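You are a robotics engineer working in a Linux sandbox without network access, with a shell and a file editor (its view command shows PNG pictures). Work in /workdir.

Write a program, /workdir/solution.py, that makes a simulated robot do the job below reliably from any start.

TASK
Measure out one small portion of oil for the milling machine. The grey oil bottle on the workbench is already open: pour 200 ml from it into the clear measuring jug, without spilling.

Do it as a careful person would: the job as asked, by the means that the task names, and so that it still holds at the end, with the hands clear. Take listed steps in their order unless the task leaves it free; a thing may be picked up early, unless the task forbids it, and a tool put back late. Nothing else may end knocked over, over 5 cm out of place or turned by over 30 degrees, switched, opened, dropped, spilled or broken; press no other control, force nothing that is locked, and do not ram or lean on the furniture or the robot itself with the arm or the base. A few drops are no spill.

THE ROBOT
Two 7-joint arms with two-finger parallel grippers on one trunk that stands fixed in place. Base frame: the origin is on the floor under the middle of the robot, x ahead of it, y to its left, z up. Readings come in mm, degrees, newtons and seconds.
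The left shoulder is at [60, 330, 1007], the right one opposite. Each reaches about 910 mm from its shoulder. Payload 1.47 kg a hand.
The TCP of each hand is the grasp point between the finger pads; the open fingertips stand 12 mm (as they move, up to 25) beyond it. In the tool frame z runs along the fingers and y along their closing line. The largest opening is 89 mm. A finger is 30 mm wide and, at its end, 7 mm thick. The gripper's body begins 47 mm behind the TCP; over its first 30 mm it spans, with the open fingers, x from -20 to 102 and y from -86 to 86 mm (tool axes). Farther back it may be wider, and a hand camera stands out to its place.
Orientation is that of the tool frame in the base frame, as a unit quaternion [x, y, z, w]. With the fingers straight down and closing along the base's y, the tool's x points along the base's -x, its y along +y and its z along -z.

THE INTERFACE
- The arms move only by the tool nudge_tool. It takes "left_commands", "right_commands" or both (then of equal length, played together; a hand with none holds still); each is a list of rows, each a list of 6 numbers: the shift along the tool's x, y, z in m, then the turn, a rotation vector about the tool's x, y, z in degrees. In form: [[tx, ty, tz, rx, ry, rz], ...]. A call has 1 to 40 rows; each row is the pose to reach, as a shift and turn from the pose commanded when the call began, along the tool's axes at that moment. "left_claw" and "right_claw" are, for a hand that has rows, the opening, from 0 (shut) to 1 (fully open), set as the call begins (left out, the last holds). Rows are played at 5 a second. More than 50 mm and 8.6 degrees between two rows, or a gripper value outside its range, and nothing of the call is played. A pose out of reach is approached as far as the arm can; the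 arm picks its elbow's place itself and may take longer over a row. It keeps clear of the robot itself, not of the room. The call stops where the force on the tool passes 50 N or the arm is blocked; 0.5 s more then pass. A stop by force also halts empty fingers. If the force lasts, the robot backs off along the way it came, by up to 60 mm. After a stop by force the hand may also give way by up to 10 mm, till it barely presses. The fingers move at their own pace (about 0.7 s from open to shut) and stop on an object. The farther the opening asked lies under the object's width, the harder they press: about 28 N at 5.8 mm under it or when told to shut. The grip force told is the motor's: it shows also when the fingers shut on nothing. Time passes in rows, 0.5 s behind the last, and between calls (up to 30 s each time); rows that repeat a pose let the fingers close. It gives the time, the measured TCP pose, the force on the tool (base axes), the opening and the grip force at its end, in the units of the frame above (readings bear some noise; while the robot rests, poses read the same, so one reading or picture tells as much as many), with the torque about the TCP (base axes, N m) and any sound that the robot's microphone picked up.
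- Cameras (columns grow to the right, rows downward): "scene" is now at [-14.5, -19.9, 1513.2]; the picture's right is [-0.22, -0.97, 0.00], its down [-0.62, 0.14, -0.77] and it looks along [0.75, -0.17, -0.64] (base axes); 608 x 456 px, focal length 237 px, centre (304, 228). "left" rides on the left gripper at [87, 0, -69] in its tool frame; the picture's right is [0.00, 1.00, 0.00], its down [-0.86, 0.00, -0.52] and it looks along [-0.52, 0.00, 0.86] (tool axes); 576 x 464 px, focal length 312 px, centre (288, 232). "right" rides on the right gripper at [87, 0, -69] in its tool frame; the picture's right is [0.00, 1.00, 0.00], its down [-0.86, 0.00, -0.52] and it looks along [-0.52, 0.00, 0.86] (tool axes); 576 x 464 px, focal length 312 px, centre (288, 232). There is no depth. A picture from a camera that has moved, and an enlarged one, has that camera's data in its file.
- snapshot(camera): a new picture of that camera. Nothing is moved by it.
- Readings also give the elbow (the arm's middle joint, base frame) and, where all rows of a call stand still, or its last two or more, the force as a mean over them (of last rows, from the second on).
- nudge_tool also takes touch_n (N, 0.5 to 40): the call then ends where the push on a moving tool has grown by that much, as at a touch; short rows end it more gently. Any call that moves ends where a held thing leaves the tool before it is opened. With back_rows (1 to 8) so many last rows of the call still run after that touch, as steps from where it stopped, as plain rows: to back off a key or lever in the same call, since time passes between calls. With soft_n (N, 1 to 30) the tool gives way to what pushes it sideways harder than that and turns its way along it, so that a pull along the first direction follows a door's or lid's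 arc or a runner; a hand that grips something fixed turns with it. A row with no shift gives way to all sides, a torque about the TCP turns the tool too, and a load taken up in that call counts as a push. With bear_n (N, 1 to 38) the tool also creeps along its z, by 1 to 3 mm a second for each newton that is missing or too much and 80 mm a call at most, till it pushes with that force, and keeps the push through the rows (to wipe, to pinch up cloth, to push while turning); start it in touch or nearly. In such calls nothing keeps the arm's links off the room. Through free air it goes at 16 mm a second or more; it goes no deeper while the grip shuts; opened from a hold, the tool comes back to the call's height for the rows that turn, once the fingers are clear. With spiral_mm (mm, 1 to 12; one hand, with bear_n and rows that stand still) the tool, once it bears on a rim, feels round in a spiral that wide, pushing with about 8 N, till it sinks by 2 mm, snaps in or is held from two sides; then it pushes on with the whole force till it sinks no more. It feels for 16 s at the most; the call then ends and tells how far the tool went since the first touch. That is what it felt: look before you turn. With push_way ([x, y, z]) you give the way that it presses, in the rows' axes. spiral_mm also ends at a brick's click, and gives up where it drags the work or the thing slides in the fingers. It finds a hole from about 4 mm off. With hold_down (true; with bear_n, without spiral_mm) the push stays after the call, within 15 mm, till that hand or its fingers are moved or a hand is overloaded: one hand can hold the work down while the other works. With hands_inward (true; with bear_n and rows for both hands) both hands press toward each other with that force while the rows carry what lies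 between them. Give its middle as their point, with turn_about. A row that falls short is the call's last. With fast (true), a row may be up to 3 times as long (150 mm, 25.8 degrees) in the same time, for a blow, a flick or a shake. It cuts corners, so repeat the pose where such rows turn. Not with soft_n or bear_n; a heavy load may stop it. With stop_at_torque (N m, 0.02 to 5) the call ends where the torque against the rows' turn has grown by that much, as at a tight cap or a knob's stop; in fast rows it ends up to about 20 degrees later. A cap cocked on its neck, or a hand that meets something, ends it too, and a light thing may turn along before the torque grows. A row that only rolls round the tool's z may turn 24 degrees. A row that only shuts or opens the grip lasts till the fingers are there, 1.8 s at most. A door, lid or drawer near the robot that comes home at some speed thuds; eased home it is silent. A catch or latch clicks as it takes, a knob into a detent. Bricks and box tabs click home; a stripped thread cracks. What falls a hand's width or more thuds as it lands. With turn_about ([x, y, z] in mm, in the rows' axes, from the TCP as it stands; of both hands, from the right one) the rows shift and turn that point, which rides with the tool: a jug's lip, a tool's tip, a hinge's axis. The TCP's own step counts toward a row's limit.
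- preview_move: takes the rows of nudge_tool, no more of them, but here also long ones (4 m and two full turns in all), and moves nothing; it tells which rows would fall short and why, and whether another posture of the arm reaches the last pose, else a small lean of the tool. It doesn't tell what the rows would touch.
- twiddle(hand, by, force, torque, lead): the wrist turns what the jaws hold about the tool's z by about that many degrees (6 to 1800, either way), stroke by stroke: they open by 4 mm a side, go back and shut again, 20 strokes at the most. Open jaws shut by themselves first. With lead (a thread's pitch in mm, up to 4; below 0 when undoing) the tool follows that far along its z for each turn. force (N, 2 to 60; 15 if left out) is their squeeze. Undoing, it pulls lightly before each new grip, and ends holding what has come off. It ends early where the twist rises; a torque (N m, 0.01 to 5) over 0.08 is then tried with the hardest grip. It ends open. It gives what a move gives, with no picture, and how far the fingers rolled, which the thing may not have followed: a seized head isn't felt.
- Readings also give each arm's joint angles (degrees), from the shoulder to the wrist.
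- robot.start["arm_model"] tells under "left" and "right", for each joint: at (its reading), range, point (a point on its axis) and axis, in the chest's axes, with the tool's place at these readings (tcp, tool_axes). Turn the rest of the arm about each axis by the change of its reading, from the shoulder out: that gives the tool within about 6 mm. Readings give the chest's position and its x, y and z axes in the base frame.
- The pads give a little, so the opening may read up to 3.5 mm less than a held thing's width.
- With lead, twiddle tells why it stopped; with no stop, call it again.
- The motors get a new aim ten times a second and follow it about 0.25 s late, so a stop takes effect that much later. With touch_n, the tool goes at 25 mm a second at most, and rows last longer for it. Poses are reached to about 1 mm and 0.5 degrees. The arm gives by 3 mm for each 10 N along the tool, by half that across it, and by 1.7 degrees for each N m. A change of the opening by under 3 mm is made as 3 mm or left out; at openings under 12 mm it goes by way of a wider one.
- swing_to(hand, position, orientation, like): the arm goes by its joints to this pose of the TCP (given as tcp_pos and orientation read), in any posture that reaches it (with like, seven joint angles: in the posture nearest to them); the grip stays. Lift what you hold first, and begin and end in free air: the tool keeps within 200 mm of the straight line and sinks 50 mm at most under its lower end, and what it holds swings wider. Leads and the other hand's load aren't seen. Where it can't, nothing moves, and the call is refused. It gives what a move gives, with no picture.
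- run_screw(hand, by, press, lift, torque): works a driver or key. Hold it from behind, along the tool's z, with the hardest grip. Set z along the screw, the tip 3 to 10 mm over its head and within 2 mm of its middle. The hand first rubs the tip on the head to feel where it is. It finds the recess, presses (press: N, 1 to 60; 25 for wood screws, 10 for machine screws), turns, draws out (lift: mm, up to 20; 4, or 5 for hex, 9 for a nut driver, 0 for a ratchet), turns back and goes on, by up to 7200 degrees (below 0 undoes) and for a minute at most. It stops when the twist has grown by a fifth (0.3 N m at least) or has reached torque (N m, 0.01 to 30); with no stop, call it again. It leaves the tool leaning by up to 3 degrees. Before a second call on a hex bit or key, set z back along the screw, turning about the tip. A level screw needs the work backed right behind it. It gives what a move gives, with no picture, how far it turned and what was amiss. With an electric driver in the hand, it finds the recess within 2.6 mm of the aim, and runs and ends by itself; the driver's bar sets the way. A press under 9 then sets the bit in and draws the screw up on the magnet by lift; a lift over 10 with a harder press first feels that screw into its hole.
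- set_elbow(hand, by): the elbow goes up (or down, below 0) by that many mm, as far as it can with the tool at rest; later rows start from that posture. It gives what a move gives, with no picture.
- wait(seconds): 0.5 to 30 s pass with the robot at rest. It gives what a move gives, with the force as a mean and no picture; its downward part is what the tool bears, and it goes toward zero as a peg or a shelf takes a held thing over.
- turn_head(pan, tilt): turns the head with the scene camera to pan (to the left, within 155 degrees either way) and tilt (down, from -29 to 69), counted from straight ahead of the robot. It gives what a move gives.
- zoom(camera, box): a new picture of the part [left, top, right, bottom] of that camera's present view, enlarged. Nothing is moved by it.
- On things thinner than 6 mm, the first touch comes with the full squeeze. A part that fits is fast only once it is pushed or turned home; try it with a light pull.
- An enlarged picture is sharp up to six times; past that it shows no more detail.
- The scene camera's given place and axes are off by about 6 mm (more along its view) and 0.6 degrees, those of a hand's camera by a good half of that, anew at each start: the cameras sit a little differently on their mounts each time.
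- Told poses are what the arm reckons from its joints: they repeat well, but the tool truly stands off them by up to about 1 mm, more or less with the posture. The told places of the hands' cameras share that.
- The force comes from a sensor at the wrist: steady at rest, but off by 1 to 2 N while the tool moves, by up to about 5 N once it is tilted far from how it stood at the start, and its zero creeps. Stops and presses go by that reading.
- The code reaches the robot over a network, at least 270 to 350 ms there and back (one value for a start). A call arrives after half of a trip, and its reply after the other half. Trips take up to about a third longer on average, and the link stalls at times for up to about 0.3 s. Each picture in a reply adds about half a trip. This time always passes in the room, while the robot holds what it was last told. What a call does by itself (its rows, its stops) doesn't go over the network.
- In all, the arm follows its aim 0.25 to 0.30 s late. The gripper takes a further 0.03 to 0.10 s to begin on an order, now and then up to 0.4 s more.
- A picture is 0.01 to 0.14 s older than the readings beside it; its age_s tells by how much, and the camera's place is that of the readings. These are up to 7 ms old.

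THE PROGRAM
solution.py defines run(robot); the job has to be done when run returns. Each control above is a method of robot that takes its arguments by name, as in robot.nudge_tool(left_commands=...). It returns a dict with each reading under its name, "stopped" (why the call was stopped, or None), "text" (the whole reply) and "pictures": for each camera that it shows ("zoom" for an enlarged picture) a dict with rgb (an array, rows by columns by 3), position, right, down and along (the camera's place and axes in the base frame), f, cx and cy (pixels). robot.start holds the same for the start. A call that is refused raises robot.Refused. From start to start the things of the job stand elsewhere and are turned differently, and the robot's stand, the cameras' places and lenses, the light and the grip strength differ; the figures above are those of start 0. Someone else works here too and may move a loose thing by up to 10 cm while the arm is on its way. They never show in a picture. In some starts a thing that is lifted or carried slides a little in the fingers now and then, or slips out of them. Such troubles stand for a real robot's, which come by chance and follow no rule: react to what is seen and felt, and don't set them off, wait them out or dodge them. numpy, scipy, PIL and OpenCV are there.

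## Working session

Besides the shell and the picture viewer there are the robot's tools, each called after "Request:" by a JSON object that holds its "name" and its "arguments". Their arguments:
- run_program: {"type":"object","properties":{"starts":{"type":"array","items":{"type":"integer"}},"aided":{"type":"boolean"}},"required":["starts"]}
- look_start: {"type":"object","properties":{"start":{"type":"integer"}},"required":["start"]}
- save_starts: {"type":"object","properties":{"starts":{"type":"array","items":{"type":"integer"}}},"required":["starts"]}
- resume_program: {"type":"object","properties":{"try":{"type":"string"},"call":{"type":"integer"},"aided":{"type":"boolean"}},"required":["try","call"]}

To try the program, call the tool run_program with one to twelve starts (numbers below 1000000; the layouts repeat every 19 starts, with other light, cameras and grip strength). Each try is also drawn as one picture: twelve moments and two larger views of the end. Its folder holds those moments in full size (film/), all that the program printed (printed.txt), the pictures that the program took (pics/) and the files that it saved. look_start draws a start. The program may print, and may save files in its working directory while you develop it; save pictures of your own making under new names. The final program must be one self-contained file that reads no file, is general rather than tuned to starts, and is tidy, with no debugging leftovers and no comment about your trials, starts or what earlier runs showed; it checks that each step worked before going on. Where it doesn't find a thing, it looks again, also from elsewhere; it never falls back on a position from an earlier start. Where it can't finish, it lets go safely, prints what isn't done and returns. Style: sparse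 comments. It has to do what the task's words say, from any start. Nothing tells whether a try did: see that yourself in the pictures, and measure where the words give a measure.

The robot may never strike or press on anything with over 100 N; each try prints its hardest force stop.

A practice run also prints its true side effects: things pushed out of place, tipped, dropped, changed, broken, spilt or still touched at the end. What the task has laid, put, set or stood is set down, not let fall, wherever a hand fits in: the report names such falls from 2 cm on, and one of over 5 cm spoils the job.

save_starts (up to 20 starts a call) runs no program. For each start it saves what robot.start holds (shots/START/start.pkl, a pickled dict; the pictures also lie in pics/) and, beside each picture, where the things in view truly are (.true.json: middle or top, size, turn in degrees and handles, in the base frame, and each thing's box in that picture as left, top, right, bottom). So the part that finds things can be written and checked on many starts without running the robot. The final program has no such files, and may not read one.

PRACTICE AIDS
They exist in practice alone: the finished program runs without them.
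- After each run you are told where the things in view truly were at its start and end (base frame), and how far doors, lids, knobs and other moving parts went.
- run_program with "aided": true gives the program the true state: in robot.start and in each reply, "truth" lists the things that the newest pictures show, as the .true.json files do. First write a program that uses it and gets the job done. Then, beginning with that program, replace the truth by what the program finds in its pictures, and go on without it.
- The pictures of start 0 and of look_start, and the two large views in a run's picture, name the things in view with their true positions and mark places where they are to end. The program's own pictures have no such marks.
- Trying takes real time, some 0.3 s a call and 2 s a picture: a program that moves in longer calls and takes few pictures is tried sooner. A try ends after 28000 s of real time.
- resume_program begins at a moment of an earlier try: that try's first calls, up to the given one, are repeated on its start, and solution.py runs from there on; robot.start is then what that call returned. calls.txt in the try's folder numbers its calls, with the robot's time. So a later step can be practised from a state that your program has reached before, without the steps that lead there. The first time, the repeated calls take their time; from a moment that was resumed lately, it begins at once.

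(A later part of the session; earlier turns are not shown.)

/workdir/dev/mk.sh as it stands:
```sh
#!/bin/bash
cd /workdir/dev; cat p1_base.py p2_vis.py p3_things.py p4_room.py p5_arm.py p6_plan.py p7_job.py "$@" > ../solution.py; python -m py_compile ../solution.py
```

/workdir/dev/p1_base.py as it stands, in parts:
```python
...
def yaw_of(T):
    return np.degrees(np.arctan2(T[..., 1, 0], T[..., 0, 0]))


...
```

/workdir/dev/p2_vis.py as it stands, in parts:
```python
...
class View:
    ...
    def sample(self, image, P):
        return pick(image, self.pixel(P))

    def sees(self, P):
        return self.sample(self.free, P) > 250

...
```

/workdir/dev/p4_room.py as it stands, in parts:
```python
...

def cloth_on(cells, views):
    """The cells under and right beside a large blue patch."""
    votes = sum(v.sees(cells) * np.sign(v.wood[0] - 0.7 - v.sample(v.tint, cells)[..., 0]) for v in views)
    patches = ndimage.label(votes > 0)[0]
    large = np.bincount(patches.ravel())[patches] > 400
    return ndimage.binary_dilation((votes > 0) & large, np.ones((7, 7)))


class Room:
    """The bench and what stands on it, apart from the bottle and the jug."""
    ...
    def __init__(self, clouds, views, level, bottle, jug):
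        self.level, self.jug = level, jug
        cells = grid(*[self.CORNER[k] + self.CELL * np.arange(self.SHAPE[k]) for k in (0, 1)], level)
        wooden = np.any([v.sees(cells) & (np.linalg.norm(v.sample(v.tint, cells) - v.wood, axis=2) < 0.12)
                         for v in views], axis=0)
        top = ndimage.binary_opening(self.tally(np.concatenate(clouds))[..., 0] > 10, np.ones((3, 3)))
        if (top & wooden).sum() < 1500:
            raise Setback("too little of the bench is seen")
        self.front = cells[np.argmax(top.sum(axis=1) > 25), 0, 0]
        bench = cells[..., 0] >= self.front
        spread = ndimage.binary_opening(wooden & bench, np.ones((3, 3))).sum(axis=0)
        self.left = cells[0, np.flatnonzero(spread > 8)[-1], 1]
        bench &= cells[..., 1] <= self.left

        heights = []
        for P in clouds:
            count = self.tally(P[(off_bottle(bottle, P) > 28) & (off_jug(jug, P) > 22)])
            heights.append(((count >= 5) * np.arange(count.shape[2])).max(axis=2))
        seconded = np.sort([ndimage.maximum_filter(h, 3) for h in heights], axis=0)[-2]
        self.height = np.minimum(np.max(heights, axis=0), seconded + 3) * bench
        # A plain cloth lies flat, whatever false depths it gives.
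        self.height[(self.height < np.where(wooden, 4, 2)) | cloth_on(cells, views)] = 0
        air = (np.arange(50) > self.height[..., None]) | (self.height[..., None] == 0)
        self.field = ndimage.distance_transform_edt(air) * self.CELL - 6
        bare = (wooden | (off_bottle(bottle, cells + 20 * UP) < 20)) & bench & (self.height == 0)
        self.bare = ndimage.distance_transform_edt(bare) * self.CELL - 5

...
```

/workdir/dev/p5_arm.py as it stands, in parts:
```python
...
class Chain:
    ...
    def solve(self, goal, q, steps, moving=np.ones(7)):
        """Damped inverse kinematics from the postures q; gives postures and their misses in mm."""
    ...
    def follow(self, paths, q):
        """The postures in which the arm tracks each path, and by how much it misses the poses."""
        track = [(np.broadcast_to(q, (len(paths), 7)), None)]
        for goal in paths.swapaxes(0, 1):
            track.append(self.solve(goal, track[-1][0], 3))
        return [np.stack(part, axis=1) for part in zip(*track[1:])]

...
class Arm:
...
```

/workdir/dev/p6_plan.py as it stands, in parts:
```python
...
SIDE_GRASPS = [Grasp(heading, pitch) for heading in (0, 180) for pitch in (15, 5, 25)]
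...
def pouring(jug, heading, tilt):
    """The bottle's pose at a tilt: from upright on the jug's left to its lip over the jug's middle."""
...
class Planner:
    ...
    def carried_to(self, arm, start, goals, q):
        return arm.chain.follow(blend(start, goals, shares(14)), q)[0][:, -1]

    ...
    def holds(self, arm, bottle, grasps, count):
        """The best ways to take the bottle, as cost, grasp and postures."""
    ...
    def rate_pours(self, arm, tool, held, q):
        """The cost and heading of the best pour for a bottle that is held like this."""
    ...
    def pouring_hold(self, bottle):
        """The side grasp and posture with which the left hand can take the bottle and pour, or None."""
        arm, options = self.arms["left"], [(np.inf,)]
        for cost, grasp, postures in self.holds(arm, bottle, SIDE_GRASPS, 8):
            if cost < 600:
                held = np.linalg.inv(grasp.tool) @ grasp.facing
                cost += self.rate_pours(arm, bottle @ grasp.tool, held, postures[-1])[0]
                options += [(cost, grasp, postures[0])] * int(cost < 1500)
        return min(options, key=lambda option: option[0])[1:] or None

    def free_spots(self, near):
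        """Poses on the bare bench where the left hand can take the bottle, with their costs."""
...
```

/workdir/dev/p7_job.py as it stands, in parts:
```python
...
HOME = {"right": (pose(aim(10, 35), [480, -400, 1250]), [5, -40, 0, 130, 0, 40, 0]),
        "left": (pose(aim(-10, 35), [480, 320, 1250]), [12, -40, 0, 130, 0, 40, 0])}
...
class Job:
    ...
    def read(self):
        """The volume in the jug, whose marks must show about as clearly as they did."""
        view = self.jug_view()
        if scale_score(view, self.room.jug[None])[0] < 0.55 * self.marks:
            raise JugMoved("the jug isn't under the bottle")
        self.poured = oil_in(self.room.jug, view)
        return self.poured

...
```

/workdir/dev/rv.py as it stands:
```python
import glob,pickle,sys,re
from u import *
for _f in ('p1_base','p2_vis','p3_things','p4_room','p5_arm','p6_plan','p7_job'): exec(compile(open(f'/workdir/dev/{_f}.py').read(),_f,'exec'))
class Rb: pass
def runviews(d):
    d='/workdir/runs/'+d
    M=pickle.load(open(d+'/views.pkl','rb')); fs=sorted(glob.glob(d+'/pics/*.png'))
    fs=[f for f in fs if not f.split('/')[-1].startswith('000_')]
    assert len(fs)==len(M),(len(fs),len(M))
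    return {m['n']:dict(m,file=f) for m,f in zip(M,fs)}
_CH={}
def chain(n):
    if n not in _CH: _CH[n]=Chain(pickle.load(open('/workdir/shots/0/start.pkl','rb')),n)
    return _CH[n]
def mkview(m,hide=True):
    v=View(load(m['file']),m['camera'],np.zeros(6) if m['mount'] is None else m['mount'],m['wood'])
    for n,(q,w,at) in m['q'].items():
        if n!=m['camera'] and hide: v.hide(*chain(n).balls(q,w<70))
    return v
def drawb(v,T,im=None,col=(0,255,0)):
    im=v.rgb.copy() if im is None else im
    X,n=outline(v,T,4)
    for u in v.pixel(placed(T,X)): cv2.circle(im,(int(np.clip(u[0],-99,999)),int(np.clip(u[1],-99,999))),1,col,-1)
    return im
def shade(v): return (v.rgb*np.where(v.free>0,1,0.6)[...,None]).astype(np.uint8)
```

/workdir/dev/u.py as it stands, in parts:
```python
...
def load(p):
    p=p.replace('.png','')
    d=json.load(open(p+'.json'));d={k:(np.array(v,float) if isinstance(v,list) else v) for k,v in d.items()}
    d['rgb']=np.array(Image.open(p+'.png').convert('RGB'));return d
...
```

View /tmp/z4.png

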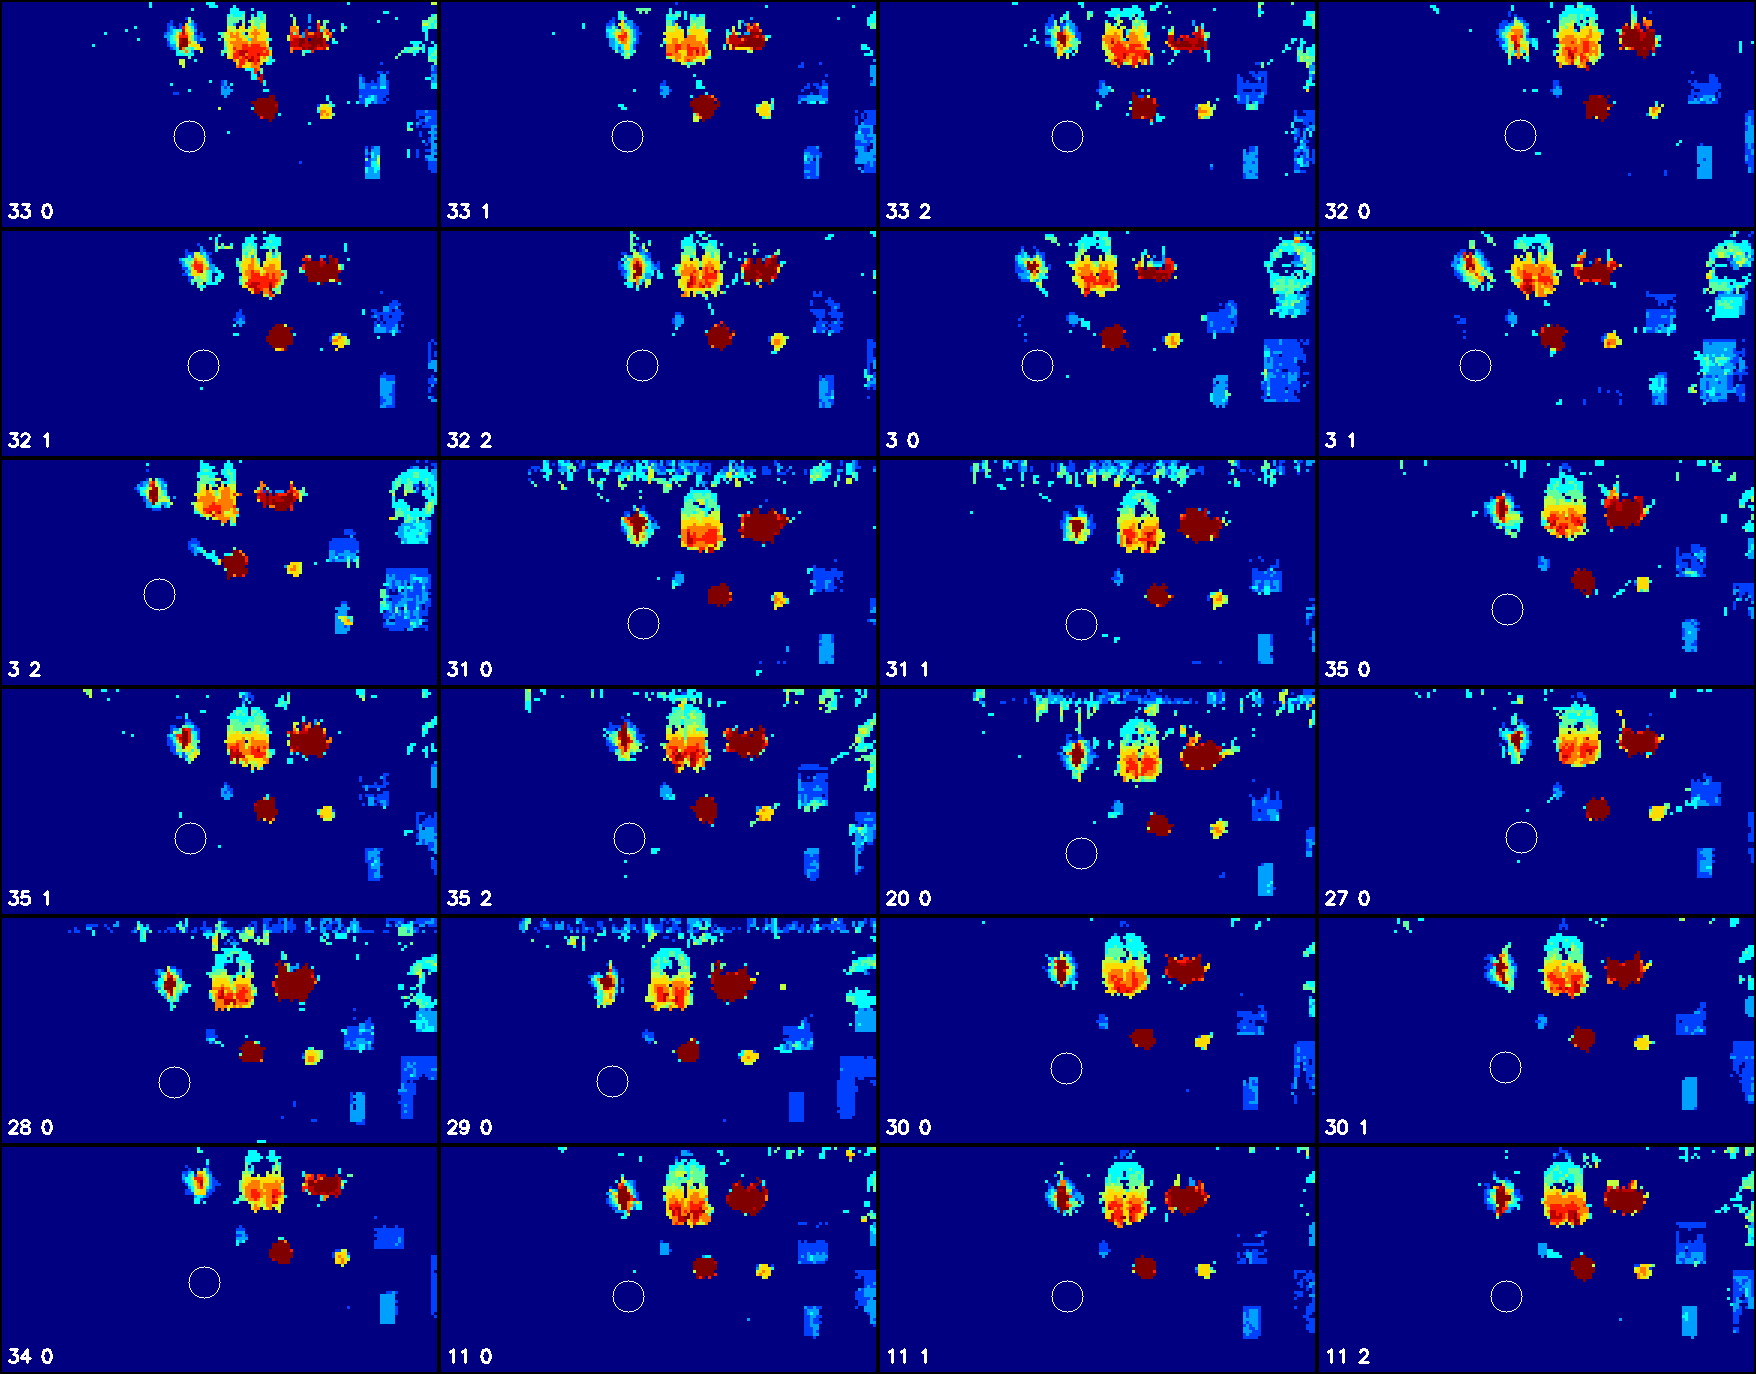

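```bash
cd /workdir/dev; python - <<'E'
s=open('p4_room.py').read()
s=s.replace('''def cloth_on(cells, views):
    """The cells under and right beside a large blue patch."""
    votes = sum(v.sees(cells) * np.sign(v.wood[0] - 0.7 - v.sample(v.tint, cells)[..., 0]) for v in views)
    patches = ndimage.label(votes > 0)[0]
    large = np.bincount(patches.ravel())[patches] > 400
    return ndimage.binary_dilation((votes > 0) & large, np.ones((7, 7)))
''','''def patches(mask, least):
    """The mask without its parts of fewer than so many cells."""
    parts = ndimage.label(mask, np.ones((3, 3)))[0]
    return mask & (np.bincount(parts.ravel())[parts] >= least)


def cloth_on(cells, views):
    """The cells under and right beside a large blue patch."""
    votes = sum(v.sees(cells) * np.sign(v.wood[0] - 0.7 - v.sample(v.tint, cells)[..., 0]) for v in views)
    return ndimage.binary_dilation(patches(votes > 0, 400), np.ones((7, 7)))
''')
s=s.replace('''        self.height[(self.height < np.where(wooden, 4, 2)) | cloth_on(cells, views)] = 0
''','''        self.height *= patches((self.height >= np.where(wooden, 4, 2)) & ~cloth_on(cells, views), 4)
''')
open('p4_room.py','w').write(s)
E
python z6.py >/dev/null; cat > z7.py <<'E'
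from rv import *
np.set_printoptions(precision=0, suppress=True, linewidth=220)
RM=pickle.load(open('rooms2.pkl','rb'))
def planner(key):
    room,bottle=RM[key]
    R=Rb(); R.start=pickle.load(open('/workdir/shots/0/start.pkl','rb'))
    arms={k:Arm(R,k) for k in HOME}
    for k,a in arms.items():
        T,like=HOME[k]; a.q=a.chain.solve(T,np.array([like],float),30)[0][0]; a.T=a.at=T
    r=Room.__new__(Room); r.__dict__.update(room)
    return Planner(arms,r,np.array([-14.5,-19.9,1513.2])),bottle
if __name__=='__main__':
  for key in RM:
    p,b=planner(key); arm=p.arms['left']
    out=[]
    for cost,g,post in p.holds(arm,b,SIDE_GRASPS,8):
        held=np.linalg.inv(g.tool)@g.facing
        c,h=p.rate_pours(arm,b@g.tool,held,post[-1]); out.append('%.0f+%.0f@%d'%(cost,c,h))
    print(key,b[:2,3],round(yaw_of(b)),p.room.jug[:2,3],' '.join(out))
  print(arm.chain.low,arm.chain.high)
  p,b=planner((33,1)); arm=p.arms['left']
  cost,g,post=p.holds(arm,b,SIDE_GRASPS,8)[0]; held=np.linalg.inv(g.tool)@g.facing
  headings=np.array([-20,0,10]); jug=p.room.jug
  paths=np.array([[pouring(jug,h,t) for t in range(0,106,7)] for h in headings])@np.linalg.inv(held)
  q=p.carried_to(arm,b@g.tool,paths[:,0],post[-1]); po,miss=arm.chain.follow(paths,q)
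  print(post[-1])
  for k in range(3): print(np.c_[po[k],miss[k]][::2])
E
python z7.py
```

```text
(33, 0) [738. -17.] 48 [797. 172.] 
(33, 1) [707. -41.] 5 [797. 172.] 69+1773@10 72+1597@10 76+inf@-60 85+818@-20 87+741@-20 89+255@-20 92+818@-20 94+721@10
(33, 2) [708. -41.] 4 [796. 171.] 69+1739@10 71+1575@10 76+inf@-60 84+816@-20 86+724@-20 87+252@-20 92+816@-20 93+701@10
(32, 0) [ 782. -308.] 98 [799. 123.] 
(32, 1) [ 706. -127.] 146 [797. 123.] 41+250@-20 51+248@-20 56+247@-20 73+278@0 109+228@-30 123+230@-30 128+333@-20 159+327@-50
(32, 2) [ 693. -128.] 145 [797. 123.] 41+251@-20 51+250@-20 55+248@-20 64+232@-30 72+277@0 77+229@-30 99+440@-20 298+295@-20
(3, 0) [727.  47.] 121 [796. 270.] 231+inf@-60 237+5554@0 242+inf@-60 246+inf@-60 251+7893@0 253+259@-20 253+inf@-60 256+5504@-10
(3, 1) [724.  23.] 124 [797. 272.] 61+inf@-60 68+5598@0 73+inf@-60 76+7815@0 82+5523@-10 84+258@-20 86+inf@-60 88+8010@0
(3, 2) [724.  26.] 124 [797. 271.] 64+inf@-60 71+5579@0 76+inf@-60 79+7819@0 86+5511@-10 89+inf@-60 89+258@-20 92+8016@0
(31, 0) [542. -58.] 111 [699. 121.] 57+inf@-60 66+inf@-60 72+250@-30 74+inf@-60 75+inf@-60 83+inf@-60 85+248@-20 85+3114@-20
(31, 1) [585. -70.] 124 [697. 122.] 63+inf@-60 66+254@-30 72+253@-30 77+inf@-60 78+inf@-60 92+inf@-60 101+274@-20 106+288@-40
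(35, 0) [ 721. -123.] 108 [747. 168.] 
(35, 1) [ 684. -114.] 118 [747. 168.] 63+inf@-60 72+inf@-60 72+inf@-60 78+5825@-10 86+3792@-20 88+inf@-60 91+inf@-60 100+inf@-60
(35, 2) [ 682. -115.] 118 [746. 168.] 63+inf@-60 72+inf@-60 72+inf@-60 77+5810@-10 86+3759@-20 87+inf@-60 88+inf@-60 98+inf@-60
(20, 0) [ 559. -143.] 138 [696. 122.] 42+247@-30 54+246@-20 64+246@-20 75+243@-30 98+233@-30 107+239@-20 113+277@0 126+267@-20
(27, 0) [ 626. -143.] 29 [748. 119.] 324+2489@10
(28, 0) [539. -14.] 115 [697. 220.] 58+inf@-60 70+241@-30 70+inf@-60 73+inf@-60 79+inf@-60 85+242@-20 89+inf@-60 91+inf@-60
(29, 0) [558. 134.] 117 [699. 223.] 73+inf@-60 76+inf@-60 85+inf@-60 94+inf@-60 94+inf@-60 119+248@-20 130+277@-20 149+270@-30
(30, 0) [ 589. -119.] 99 [745. 173.] 60+inf@-60 69+inf@-60 71+inf@-60 77+inf@-60 85+5091@-10 87+inf@-60 94+inf@-60 94+inf@-60
(30, 1) [ 624. -101.] 124 [745. 172.] 66+inf@-60 66+244@-20 74+241@-20 77+3316@-10 80+5515@-10 91+inf@-60 93+3926@-20 95+243@-20
(34, 0) [655.  16.] 128 [795. 120.] 58+inf@-60 69+3250@-10 71+250@-20 74+3058@-20 75+246@-20 78+inf@-60 84+249@-20 87+3003@-20
(11, 0) [ 591. -121.] 99 [747. 171.] 60+inf@-60 69+inf@-60 70+inf@-60 77+inf@-60 85+5023@-10 87+inf@-60 94+inf@-60 94+inf@-60
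(11, 1) [596.  56.] 122 [747. 171.] 59+inf@-60 65+3361@-10 72+250@-20 74+inf@-60 79+inf@-60 86+249@-20 86+inf@-60 87+3985@-20
(11, 2) [ 592. -114.] 100 [747. 171.] 60+inf@-60 69+inf@-60 71+inf@-60 77+inf@-60 83+inf@-60 85+4939@-10 87+inf@-60 93+inf@-60
[-175. -116. -175.   -3. -175.  -95. -175.] [175. 118. 175. 181. 175. 178. 175.]
[  44.   32.   -4.   96. -105.   45.  129.]
[[ -45.   63.   63.   68. -171.   -8.  115.    2.]
 [ -42.   53.   58.   70. -171.   -5.  112.    1.]
 [ -39.   44.   52.   74. -171.   -1.  108.    1.]
 [ -32.   35.   43.   78. -170.    3.  104.    0.]
 [ -31.   33.   41.   82. -171.   10.   96.    9.]
 [ -33.   34.   43.   87. -171.   18.   84.   21.]
 [ -34.   34.   44.   90. -171.   25.   72.   31.]
 [ -35.   32.   45.   92. -171.   28.   61.   37.]]
[[ -11.   24.   12.   99. -171.   18.  171.   16.]
 [  -3.   21.    3.   97. -164.   13.  150.    0.]
 [   9.   19.   -9.   96. -148.   13.  124.    0.]
 [  19.   17.  -17.   96. -132.   16.   97.    0.]
 [  22.   18.  -19.   99. -134.   21.   87.    0.]
 [  24.   19.  -21.  102. -139.   28.   80.    0.]
 [  27.   20.  -23.  104. -142.   33.   71.    0.]
 [  29.   19.  -25.  104. -143.   36.   59.    0.]]
[[  17.   19.  -16.  107. -153.   21.  163.    0.]
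 [  24.   17.  -24.  105. -138.   19.  136.    0.]
 [  31.   16.  -29.  105. -123.   21.  109.    0.]
 [  36.   15.  -31.  103. -111.   26.   85.    0.]
 [  38.   16.  -32.  104. -114.   31.   75.    0.]
 [  40.   18.  -33.  106. -119.   36.   69.    0.]
 [  42.   19.  -35.  107. -123.   40.   60.    0.]
 [  44.   19.  -36.  107. -124.   43.   47.    0.]]
```

```bash
cd /workdir/dev; cat > z8.py <<'E'
from z7 import *
import time as tm
for key in RM:
    p,b=planner(key); arm=p.arms['left']
    out=[]
    H=p.holds(arm,b,SIDE_GRASPS,40)
    for i,(cost,g,post) in enumerate(H):
        held=np.linalg.inv(g.tool)@g.facing
        c,h=p.rate_pours(arm,b@g.tool,held,post[-1])
        if c<1500: out.append((cost+c,i,cost,c,h,post[-1]))
    out.sort(key=lambda o:o[0])
    print(key,b[:2,3],round(yaw_of(b)),len(H),len(out),*(['#%d %.0f+%.0f@%d %s'%o[1:] for o in out[:2]]))
E
time python z8.py
```

```text
(33, 0) [738. -17.] 48 0 0
(33, 1) [707. -41.] 5 18 12 #9 100+236@-30 [ 53.  60.  -5.  72.  72. -59. -43.] #12 108+232@-20 [ 70.  65. -34.  73.  92. -44. -39.]
(33, 2) [708. -41.] 4 18 13 #9 98+233@-30 [ 52.  59.  -5.  75.  70. -58. -41.] #12 106+230@-20 [ 70.  64. -35.  77.  87. -43. -35.]
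(32, 0) [ 782. -308.] 98 0 0
(32, 1) [ 706. -127.] 146 12 10 #0 41+250@-20 [ 36.  43.   0.  99.   2. -38.  -2.] #1 51+248@-20 [ 18.  47.  28.  98.  14. -39. -29.]
(32, 2) [ 693. -128.] 145 10 8 #0 41+251@-20 [ 37.  42.   0. 102.   4. -39.  -2.] #3 64+232@-30 [ 37.  49.  -0.  99.   3. -52.  -1.]
(3, 0) [727.  47.] 121 16 7 #5 253+259@-20 [ -2.  52.   6.  78. -84. -53.  51.] #10 268+269@-10 [ -21.   58.   37.   77. -107.  -37.   54.]
(3, 1) [724.  23.] 124 16 7 #5 84+258@-20 [  1.  49.   6.  85. -76. -49.  45.] #12 110+253@-20 [ 21.  52. -25.  83. -63. -63.  54.]
(3, 2) [724.  26.] 124 16 7 #6 89+258@-20 [  0.  49.   6.  84. -77. -49.  46.] #10 100+268@-10 [-21.  56.  38.  85. -94. -32.  42.]
(31, 0) [542. -58.] 111 15 6 #2 72+250@-30 [  9.  31.   7. 120. -66. -57.  25.] #6 85+248@-20 [-17.  37.  37. 122. -69. -44.  16.]
(31, 1) [585. -70.] 124 14 6 #1 66+254@-30 [ 16.  30.   6. 123. -43. -52.  16.] #2 72+253@-30 [ 44.  34. -27. 120. -44. -61.  31.]
(35, 0) [ 721. -123.] 108 0 0
(35, 1) [ 684. -114.] 118 13 4 #10 307+267@-30 [ 32.  52. -25.  71. -79. -50.  74.] #11 309+312@-30 [ 13.  49.   8.  71. -99. -36.  73.]
(35, 2) [ 682. -115.] 118 13 4 #11 279+268@-30 [ 32.  51. -25.  72. -78. -50.  73.] #10 278+311@-30 [ 13.  49.   8.  73. -98. -35.  71.]
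(20, 0) [ 559. -143.] 138 11 11 #0 42+247@-30 [ 46.  29.  -2. 125.   2. -50.   0.] #1 54+246@-20 [ 21.  33.  30. 125.  10. -51. -20.]
(27, 0) [ 626. -143.] 29 1 0
(28, 0) [539. -14.] 115 15 7 #1 70+241@-30 [  5.  27.   7. 129. -62. -59.  20.] #5 85+242@-20 [-24.  32.  39. 131. -63. -47.  10.]
(29, 0) [558. 134.] 117 11 6 #5 119+248@-20 [-45.  35.  38. 125. -92. -51.  26.] #6 130+277@-20 [ -45.   28.   39.  122. -103.  -46.   42.]
(30, 0) [ 589. -119.] 99 11 3 #8 235+292@-30 [  14.   48.    6.   75. -104.  -52.   67.] #10 352+265@-30 [ 34.  50. -27.  75. -83. -67.  66.]
(30, 1) [ 624. -101.] 124 16 7 #1 66+244@-20 [ 20.  36.   4. 111. -44. -48.  21.] #2 74+241@-20 [ 43.  40. -27. 108. -44. -57.  38.]
(34, 0) [655.  16.] 128 18 10 #2 71+250@-20 [  4.  35.   6. 114. -55. -52.  24.] #4 75+246@-20 [ 30.  38. -25. 111. -52. -63.  37.]
(11, 0) [ 591. -121.] 99 11 3 #9 284+294@-30 [  14.   49.    6.   73. -105.  -53.   69.] #10 416+266@-30 [ 34.  52. -27.  73. -83. -68.  67.]
(11, 1) [596.  56.] 122 17 8 #2 72+250@-20 [ -4.  29.   7. 124. -65. -59.  23.] #5 86+249@-20 [-31.  35.  38. 126. -68. -46.  14.]
(11, 2) [ 592. -114.] 100 12 3 #9 192+285@-30 [  13.   47.    6.   77. -103.  -52.   66.] #11 287+258@-30 [ 34.  50. -27.  77. -82. -67.  65.]
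real	0m8.870s
user	0m8.860s
sys	0m0.212s
```

```bash
cd /workdir/runs; grep -vE "^(dose|  left)" 033_start35/log.txt | cut -c1-250 | awk '/^setback/{n++} n<4' | grep -vE "fit_jug" | head -70; echo; grep -E "fit_jug|setback|TRUTH meas" 033_start30/log.txt | head -20
```

```text
   TRUTH way oil bottle ([721.0, -121.0, 991.0], 108.0, 0)
   TRUTH measuring jug ([748.0, 154.0, 954.0], -91.0, 2)
  #1 swing_to right 0 4.0 [ 480.  -400.  1250.1] [ 12 -45 -20 132   3  38 -20] F [-0.3 -0.1  0.3] M [-0.01, 0.04, 0.0] 88.7  
  #2 swing_to left 0 7.7 [ 480.3  319.7 1249.8] [ 12 -45  -9 134   1  36  -9] F [-0.3  0.  -0.1] M [0.0, -0.03, 0.0] 88.7  
survey 5.16 879.72 550.0 540.0 [720.7 -123.4 879.7 y107.7 t0.0] [746.9 168.0 883.6 y0.7 t1.9]
pouring_hold False 0.04
transfer right True [655.0 -100.0 879.7 y145.0 t0.0] 1.27
  #20 swing_to right 0 33.4 [ 665.6 -142.6 1207.2] [22  3 -5 91  1 45 -1] F [-0.3  0.6  0.1] M [-0.07, 0.0, -0.07] 88.7  
 fit_bottle 21 [720.7 -123.4 879.7 y107.7 t0.0] -> [721.9 -123.2 879.7 y106.9 t0.0] 0.88
  #23 nudge_tool right 2 36.4 [ 667.1 -139.4 1165.7] [22  3 -5 98  0 39  0] F [-0.5  0.5  0.5] M [-0.08, 0.01, -0.07] 88.7  
 fit_bottle 24 [721.9 -123.2 879.7 y106.9 t0.0] -> [722.0 -123.2 879.7 y107.2 t0.0] 0.85
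   TRUTH spray bottle ([1080.0, -220.0, 1015.0], -90.0, 0)
  #26 nudge_tool right 2 38.7 [ 690.9 -132.5 1136. ] [22  8 -5 97  1 35  0] F [-0.2  0.3  0.8] M [-0.06, 0.07, -0.04] 88.7  
 fit_bottle 27 [722.0 -123.2 879.7 y107.2 t0.0] -> [722.2 -123.1 879.7 y107.6 t0.0] 0.91
  #29 nudge_tool right 3 41.3 [ 716.1 -124.5 1104.9] [17 14  0 94  0 32  0] F [-0.3  0.4  0.1] M [-0.06, -0.01, -0.06] 88.7  
 fit_bottle 30 [722.2 -123.1 879.7 y107.6 t0.0] -> [721.9 -123.3 879.7 y107.7 t0.0] 0.87
  #33 nudge_tool right 5 46.4 [ 715.9 -124.1 1105.9] [17 14  0 94  0 32  0] F [-1.4  1.8  3. ] M [-0.01, 0.05, -0.03] 33.9  
  #34 nudge_tool right 5 49.1 [ 716.1 -125.5 1128.9] [17 14  0 91  0 36  0] F [-0.2  0.3 -7.1] M [-0.05, 0.08, -0.05] 33.9  
 track 36 [17.  2. -1.] 0.64 [ 721.8 -123.9  999.4] ([723.0, -124.0, 999.0], 108.0, 0)
taken right neck 270
landing [655.0 -100.0 879.7 y145.0 t0.0] asked [655.0 -100.0 879.7 y145.0 t0.0] 0.02
  #38 nudge_tool right 12 55.4 [ 669.9 -115.4 1140.5] [ 11   6   6  98  20  39 -31] F [-0.1  0.6  0.2] M [-0.09, 0.02, -0.06] 0.0 stopped in row 7 (right hand): the held thing left the tool; the commanded pose is now the measured one 
setback the right arm was held up (stopped in row 7 (right hand): the held thing left the tool; the commanded pose is now the measured one)
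   TRUTH way oil bottle ([684.0, -112.0, 991.0], 118.0, 0)
  #40 nudge_tool right 5 60.7 [ 670.1 -115.5 1136.1] [ 11   6   6  98  20  38 -31] F [-0.4  0.4  0.5] M [-0.08, 0.01, -0.05] 88.7  
  #41 nudge_tool right 3 62.2 [ 628.4 -146.  1197.1] [  9  -3   4  98  19  48 -31] F [-0.1  0.4  0. ] M [-0.06, 0.0, -0.05] 88.7  
  #42 nudge_tool right 2 63.4 [ 628.7 -145.2 1236.8] [  9  -1   4  90  18  55 -28] F [-0.1  0.3  0.1] M [-0.06, 0.03, -0.04] 88.7  
  #43 swing_to right 0 66.1 [ 479.9 -399.5 1249.8] [ 11 -44 -19 132   4  38 -21] F [-0.4  0.2  0.3] M [-0.02, 0.03, -0.04] 88.7  
survey 4.75 879.9 550.0 540.0 [684.1 -114.5 879.9 y118.1 t0.0] [747.1 167.6 883.3 y0.9 t1.8]
pouring_hold False 0.35
transfer left False [685.0 -130.0 879.9 y125.0 t0.0] 1.84
  #61 swing_to left 0 93.6 [ 623.1    0.8 1127.8] [  24    5   -2  110   97   39 -112] F [ 0.1  0.3 -0.2] M [-0.04, -0.01, -0.03] 88.7  
 fit_bottle 62 [684.1 -114.5 879.9 y118.1 t0.0] -> [681.3 -114.3 879.9 y117.5 t0.0] 0.82
  #64 nudge_tool left 4 96.4 [621.4   1.1 997.6] [  22   15   -2  116  114   45 -134] F [ 0.1  0.3 -0.2] M [-0.04, 0.0, -0.02] 88.7  
 fit_bottle 65 [681.3 -114.3 879.9 y117.5 t0.0] -> [683.1 -113.8 879.9 y119.9 t0.0] 0.85
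  #67 nudge_tool left 2 98.7 [645.1 -46.4 985.5] [  26   22    0  107  120   39 -136] F [ 0.4  0.5 -0.3] M [-0.07, -0.02, -0.07] 88.7  
 fit_bottle 68 [683.1 -113.8 879.9 y119.9 t0.0] -> [683.4 -114.0 879.9 y120.1 t0.0] 0.83
  #70 nudge_tool left 4 101.4 [670.8 -93.2 969.8] [  28   32    1   95  120   35 -135] F [ 0.1  0.6 -0.2] M [-0.03, 0.0, -0.05] 88.7  
 fit_bottle 71 [683.4 -114.0 879.9 y120.1 t0.0] -> [683.1 -114.4 879.9 y120.9 t0.0] 0.82
  #74 nudge_tool left 5 106.3 [671.6 -92.5 969.9] [  28   32    1   95  121   35 -135] F [-0.4  2.4  0.2] M [-0.01, 0.03, -0.02] 57.1  
  #75 nudge_tool left 5 108.1 [671.2 -92.9 991.8] [  29   30    1   95  118   33 -132] F [ 0.6 -0.5 -2.7] M [-0.01, -0.01, -0.02] 57.1  
 track 77 [23.  0.  0.] 0.53 [ 683.4 -113.5  990.5] ([682.0, -112.0, 992.0], 118.0, 0)
  #79 nudge_tool left 13 113.1 [671.5 -92.8 991.8] [  29   30    1   95  118   33 -132] F [-0.3  0.5 -3.3] M [-0.06, -0.05, -0.04] 57.1 stopped in row 4 (left hand): the force on the tool changed by as much as was asked; the commanded pose now lies o
  #80 nudge_tool left 5 115.4 [671.5 -92.8 991.8] [  29   30    1   95  118   33 -132] F [ 0.1  0.4 -0.1] M [-0.02, 0.0, -0.03] 88.7  
  #81 nudge_tool left 4 117.8 [ 618.1   -2.1 1020.6] [  24   12   -1  116  114   40 -132] F [ 0.2  0.1 -0.2] M [-0.03, 0.0, -0.03] 88.7  
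  #82 nudge_tool left 5 119.8 [ 618.5   -2.8 1151.2] [  24    3    0  109   95   35 -107] F [ 0.   0.1 -0.4] M [-0.05, -0.03, -0.01] 88.7  
setback the bottle has slipped in the fingers
  #83 swing_to left 0 122.8 [ 480.5  319.6 1249.6] [ 12 -45  -9 134   0  36  -8] F [-0.2  0.   0.4] M [0.01, 0.03, -0.01] 88.7  
survey 5.49 879.79 550.0 540.0 [682.4 -114.6 879.8 y118.5 t0.0] [746.1 167.7 884.7 y0.6 t1.9]
pouring_hold False 0.45
transfer left False [655.0 -100.0 879.8 y125.0 t0.0] 2.03
  #101 swing_to left 0 151.0 [ 620.     0.1 1128.5] [  24    5   -2  110   98   38 -112] F [ 0.   0.3 -0.1] M [-0.02, 0.0, -0.01] 88.7  
 fit_bottle 102 [682.4 -114.6 879.8 y118.5 t0.0] -> [679.7 -114.3 879.8 y117.5 t0.0] 0.79
  #104 nudge_tool left 4 153.8 [619.6   1.6 998.1] [  22   15   -1  116  114   44 -134] F [ 0.3  0.1 -0.4] M [-0.05, -0.01, -0.03] 88.7  
 fit_bottle 105 [679.7 -114.3 879.8 y117.5 t0.0] -> [682.0 -114.0 879.8 y120.5 t0.0] 0.83
  #107 nudge_tool left 2 156.2 [642.8 -47.  984. ] [  26   22    1  107  120   38 -137] F [ 0.2  0.1 -0.2] M [-0.02, -0.01, -0.03] 88.7  
 fit_bottle 108 [682.0 -114.0 879.8 y120.5 t0.0] -> [682.6 -114.2 879.8 y120.3 t0.0] 0.81
  #110 nudge_tool left 4 158.9 [670.4 -93.8 970. ] [  29   32    1   95  121   34 -136] F [ 0.1  0.3 -0.1] M [-0.02, 0.0, -0.02] 88.7  
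 fit_bottle 111 [682.6 -114.2 879.8 y120.3 t0.0] -> [682.8 -114.8 879.8 y120.7 t0.0] 0.82
   TRUTH way oil bottle ([682.0, -113.0, 991.0], 119.0, 0)
  #114 nudge_tool left 5 163.8 [670.6 -93.2 969.6] [  29   32    1   95  121   34 -135] F [ 0.2  0.6 -0.2] M [-0.02, 0.04, -0.09] 57.1  
  #115 nudge_tool left 5 165.7 [669.7 -93.4 991. ] [  29   30    2   95  119   32 -132] F [ 0.2  0.3 -6.8] M [0.11, 0.08, -0.05] 57.1  
 track 117 [0. 0. 0.] 0.63 [ 682.1 -114.1 1012.3] ([681.0, -113.0, 1013.0], 119.0, 0)
taken left side 180
landing [655.0 -100.0 879.8 y125.0 t0.0] asked [655.0 -100.0 879.8 y125.0 t0.0] 0.02
  #119 nudge_tool left 3 172.0 [641.6 -81.  991.5] [  30   24    2  103  129   30 -141] F [ 0.1  0.2 -6.9] M [0.11, 0.08, -0.02] 57.1  
 track 120 [ 0. -1.  0.] 0.61 [ 654.7 -100.  1012.9] ([654.0, -100.0, 1013.0], 123.0, 0)
  #124 nudge_tool left 32 181.1 [641.9 -81.1 969.9] [  30   26    1  103  132   32 -144] F [-0.1  0.7 -3.8] M [0.14, 0.16, -0.04] 57.1 stopped in row 22 (left hand): the force on the tool changed by as much as was asked; the commanded pose now lies o
   TRUTH way oil bottle ([655.0, -100.0, 991.0], 123.0, 0)
  #125 nudge_tool left 5 183.3 [641.9 -81.1 969.9] [  30   26    1  103  132   32 -144] F [0.2 0.  0. ] M [0.01, 0.01, -0.02] 88.7  

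   TRUTH measuring jug ([748.0, 154.0, 954.0], -91.0, 2)
 fit_jug 19 [744.8 172.7 884.5 y1.0 t2.0] 0.86
 fit_jug 41 [747.7 167.2 881.2 y-3.4 t1.2] 0.46
 fit_jug 42 [827.0 193.4 881.0 y-3.1 t2.7] 0.38
 fit_jug 68 [745.3 172.7 884.6 y1.0 t2.0] 0.76
 fit_jug 72 [749.6 182.0 883.0 y7.6 t2.6] 0.42
 fit_jug 73 [754.1 173.6 882.5 y0.9 t1.2] 0.33
 fit_jug 77 [745.7 173.0 883.7 y1.2 t2.1] 0.82
 fit_jug 81 [744.9 172.3 884.4 y0.8 t2.0] 0.87
 fit_jug 85 [744.8 172.3 884.3 y0.8 t2.0] 0.86
 fit_jug 89 [745.8 172.5 883.6 y0.6 t2.0] 0.88
 fit_jug 125 [745.6 172.9 884.1 y1.4 t1.4] 0.85
 fit_jug 129 [746.3 171.0 883.6 y-1.2 t1.7] 0.68
 fit_jug 133 [747.9 164.7 880.2 y-4.8 t2.1] 0.5
setback the jug has been moved
 fit_jug 140 [746.4 171.1 882.3 y0.2 t0.9] 0.77
 fit_jug 164 [745.3 172.3 883.7 y1.0 t1.3] 0.86
 fit_jug 186 [746.8 172.2 880.8 y-2.5 t3.2] 0.03
 fit_jug 187 [815.7 79.6 880.2 y54.6 t5.6] 0.31
```

View /workdir/runs/033_start35/film.png

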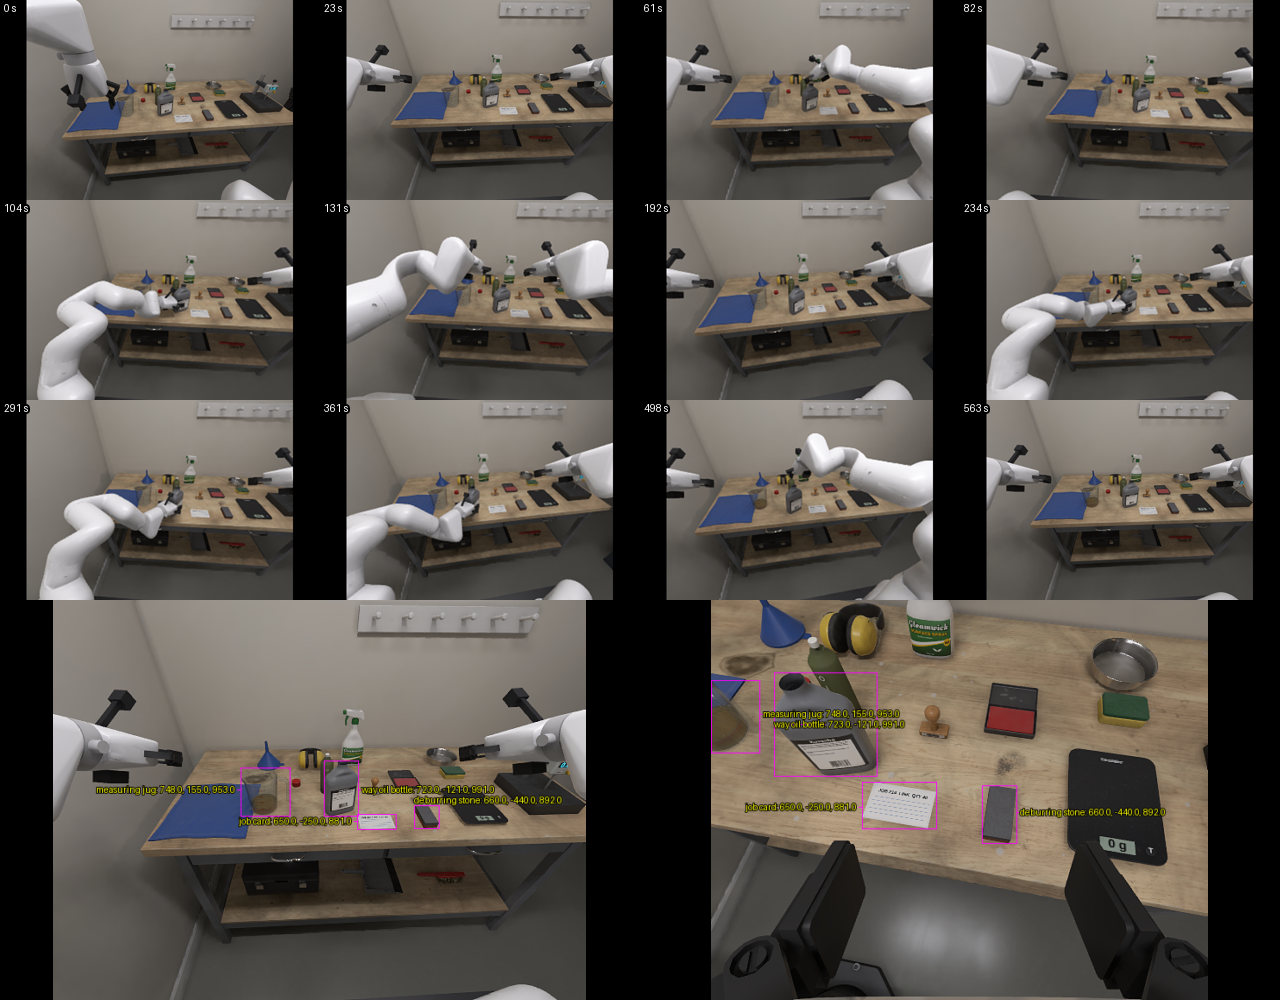

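```bash
cd /workdir/runs; grep -vE "^(dose|  left| fit_)" 033_start35/log.txt | cut -c1-200 | tail -34 | head -26; echo; for d in 033_start*; do awk '/fit_jug/{l=$NF} /^dose/{print FILENAME, l; exit}' $d/log.txt; done | tr '\n' ' '; echo; grep -h -B1 "taken.*neck" 0[23]*/log.txt | grep track | cut -c1-110
```

```text
  #349 nudge_tool right 2 477.4 [ 619.7  -86.8 1136. ] [ 22  -2   1 109   3  33  -5] F [-0.3  0.2  0.1] M [-0.03, -0.02, -0.04] 88.7  
  #352 nudge_tool right 3 479.9 [ 642.6  -75.7 1105.8] [ 22   4   1 107   3  29  -5] F [-0.3  0.3  0.2] M [-0.05, 0.0, -0.04] 88.7  
  #356 nudge_tool right 5 484.9 [ 642.2  -75.5 1106. ] [ 22   4   1 107   4  29  -6] F [-0.9  1.3  1.3] M [0.08, 0.04, 0.01] 33.9  
  #357 nudge_tool right 5 486.8 [ 643.1  -75.7 1127.2] [ 22   3   1 104   3  33  -5] F [-0.1  0.2 -5. ] M [-0.04, 0.03, -0.02] 33.9  
 track 359 [3. 1. 0.] 0.4 [ 649.9  -72.9 1010.3] ([650.0, -72.0, 1013.0], 146.0, 0)
taken right neck 240
landing [722.2 -123.1 879.7 y107.6 t0.0] asked [722.2 -123.1 879.7 y107.6 t0.0] 0.02
  #361 nudge_tool right 7 492.2 [ 668.7  -98.2 1128.8] [ 24   6  -2 100 -11  34  18] F [-0.9  1.   0.2] M [-0.01, 0.07, -0.02] 2.9 stopped in row 5 (right hand): the held thing left the tool; the comm
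setback the right arm was held up (stopped in row 5 (right hand): the held thing left the tool; the commanded pose is now the measured one)
   TRUTH way oil bottle ([668.0, -80.0, 991.0], 119.0, 0)
  #363 nudge_tool right 5 496.7 [ 668.9  -98.6 1128.9] [ 24   6  -2 100 -12  34  18] F [0.2 0.2 0.1] M [-0.03, 0.05, -0.02] 88.7  
  #364 nudge_tool right 3 498.1 [ 618.  -108.3 1189.6] [ 25  -3  -1 101 -12  43  18] F [ 0.3  0.4 -0.1] M [-0.04, 0.03, -0.04] 88.7  
  #365 nudge_tool right 2 499.4 [ 618.2 -108.5 1229.9] [ 25  -2   0  93 -10  50  16] F [ 0.1  0.1 -0.1] M [-0.01, 0.02, -0.01] 88.7  
  #366 swing_to right 0 502.1 [ 481.3 -399.5 1250. ] [ 12 -44 -19 131   4  38 -21] F [-0.2  0.2  0.1] M [-0.02, 0.02, -0.02] 88.7  
survey 4.08 879.91 550.0 540.0 [666.8 -82.1 879.9 y118.0 t0.0] [746.3 167.7 883.7 y1.0 t1.3]
transfer right True [722.2 -123.1 879.7 y107.6 t0.0] 0.62
  #384 swing_to right 0 525.1 [ 615.9 -108.6 1206. ] [ 22  -4  -1  99   7  45 -11] F [ 0.2 -0.2  0.2] M [0.01, 0.05, 0.01] 88.7  
  #387 nudge_tool right 2 527.6 [ 618.1 -111.3 1166.1] [ 21  -4  -1 106   9  39 -14] F [0.1 0.1 0.6] M [-0.05, 0.06, -0.01] 88.7  
  #390 nudge_tool right 2 530.0 [ 640.4  -97.4 1135.6] [ 22   1  -1 105   9  34 -14] F [0.  0.1 0.2] M [-0.05, 0.04, -0.02] 88.7  
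  #393 nudge_tool right 3 532.4 [ 663.2  -84.4 1106.2] [ 22   7   0 103   9  31 -14] F [-0.2  0.1  0.4] M [-0.05, 0.02, -0.02] 88.7  
  #397 nudge_tool right 5 537.5 [ 662.3  -84.6 1105.9] [ 22   7   0 103  10  30 -14] F [-1.2  0.7  2.2] M [0.03, 0.03, 0.03] 33.9  
  #398 nudge_tool right 5 539.3 [ 663.3  -85.6 1127.2] [ 22   6  -1 100   9  34 -14] F [ 0.   0.  -4.7] M [-0.03, 0.07, -0.01] 33.9  
 track 400 [2. 0. 0.] 0.59 [ 669.1  -82.8 1011.2] ([669.0, -82.0, 1013.0], 118.0, 0)
taken right neck 270
landing [722.2 -123.1 879.7 y107.6 t0.0] asked [722.2 -123.1 879.7 y107.6 t0.0] 0.02
  #402 nudge_tool right 5 545.3 [ 715.7 -125.5 1129.4] [21 13 -4 91  3 36 -2] F [-0.1  0.  -4.9] M [-0.02, 0.03, 0.0] 33.9  

033_start11/log.txt 0.91 033_start20/log.txt 0.92 033_start27/log.txt 0.9 033_start28/log.txt 0.91 033_start29/log.txt 0.92 033_start3/log.txt 0.89 033_start30/log.txt 0.88 033_start31/log.txt 0.88 033_start32/log.txt 0.92 033_start34/log.txt 0.92 033_start35/log.txt 0.9 
 track 36 [-2  0  0] 0.37 [ 722.6 -120.1 1015.9] ([723.0, -120.0, 1012.0], 108.0, 0)
 track 182 [18  0  0] 0.32 [ 661.8 -101.4  994.8] ([662.0, -100.0, 992.0], 146.0, 0)
 track 36 [0 0 0] 0.37 [ 837.1 -241.6 1014.5] ([839.0, -241.0, 1013.0], -5.0, 0)
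 track 199 [2 2 0] 0.37 [ 601.  -129.  1011.9] ([601.0, -129.0, 1012.0], -14.0, 0)
 track 36 [0 0 0] 0.29 [ 745.2 -143.8 1013. ] ([746.0, -144.0, 1012.0], -121.0, 0)
 track 199 [0 0 0] 0.34 [ 660.2 -128.3 1012.4] ([661.0, -128.0, 1011.0], -173.0, 1)
 track 36 [0 0 0] 0.33 [ 656.2   63.2 1013.4] ([657.0, 63.0, 1012.0], -107.0, 1)
 track 196 [0 0 0] 0.33 [ 659.1   53.5 1013.7] ([659.0, 53.0, 1012.0], -54.0, 1)
 track 36 [2 2 0] 0.3 [ 678.   -22.  1010.9] ([678.0, -22.0, 1012.0], -99.0, 1)
 track 197 [0 2 0] 0.35 [ 665.3   19.4 1012.2] ([665.0, 19.0, 1011.0], -55.0, 1)
 track 36 [2. 0. 1.] 0.54 [ 784.9 -308.  1010.9] ([784.0, -308.0, 1012.0], 97.0, 0)
 track 542 [2. 1. 0.] 0.37 [ 677.2  -98.1 1010.9] ([677.0, -98.0, 1013.0], 146.0, 0)
 track 36 [0. 0. 0.] 0.5 [ 737.9  -16.4 1014.7] ([739.0, -16.0, 1014.0], 47.0, 1)
 track 36 [17.  2. -1.] 0.64 [ 721.8 -123.9  999.4] ([723.0, -124.0, 999.0], 108.0, 0)
 track 359 [3. 1. 0.] 0.4 [ 649.9  -72.9 1010.3] ([650.0, -72.0, 1013.0], 146.0, 0)
 track 400 [2. 0. 0.] 0.59 [ 669.1  -82.8 1011.2] ([669.0, -82.0, 1013.0], 118.0, 0)
```

```bash
cd /workdir/dev; python - <<'E'
s=open('p6_plan.py').read()
s=s.replace("self.holds(arm, bottle, SIDE_GRASPS, 8):\n            if cost < 600:","self.holds(arm, bottle, SIDE_GRASPS, 20):\n            if cost < 600:")
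open('p6_plan.py','w').write(s)
E
cat > z9.py <<'E'
from z7 import *
for key in [(33,0),(32,0),(3,0),(35,0),(27,0),(29,0),(31,0)]:
    p,b=planner(key); arm=p.arms['left']
    spots,cost=p.free_spots(b)
    res=[]
    for T in spots[::3]:
        best=np.inf
        for c,g,post in p.holds(arm,T,SIDE_GRASPS,20):
            if best<500: break
            best=min(best,c+p.rate_pours(arm,T@g.tool,np.linalg.inv(g.tool)@g.facing,post[-1])[0])
        res.append(best)
    print(key,np.array(res),cost[[0,-1]])
E
time python z9.py
```

```text
(33, 0) [297. 293. 320. 325. 314. 336. 324. 342. 495. 329. 327. 331. 501. 317.] [ 71. 134.]
(32, 0) [298. 294. 576. 570. 323. 328. 333. 331. 296. 328. 327. 324. 349. 409.] [113. 181.]
(3, 0) [325. 318. 342. 346. 333. 325. 319. 328. 335. 340. 333. 334. 337. 347.] [ 71. 111.]
(35, 0) [290. 294. 329. 326. 323. 328. 345. 320. 337. 320. 327. 316. 320. 331.] [ 66. 174.]
(27, 0) [295. 302. 286. 314. 314. 331. 390. 323. 342. 343. 324. 334. 317. 358.] [ 54. 103.]
(29, 0) [322. 316. 360. 298. 288. 297. 317. 356. 316. 329. 354. 333. 507. 302.] [ 85. 177.]
(31, 0) [291. 303. 494. 295. 487. 324. 347. 322. 330. 322. 293. 290. 611. 393.] [ 60. 170.]
real	0m13.662s
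user	0m13.611s
sys	0m0.222s
```

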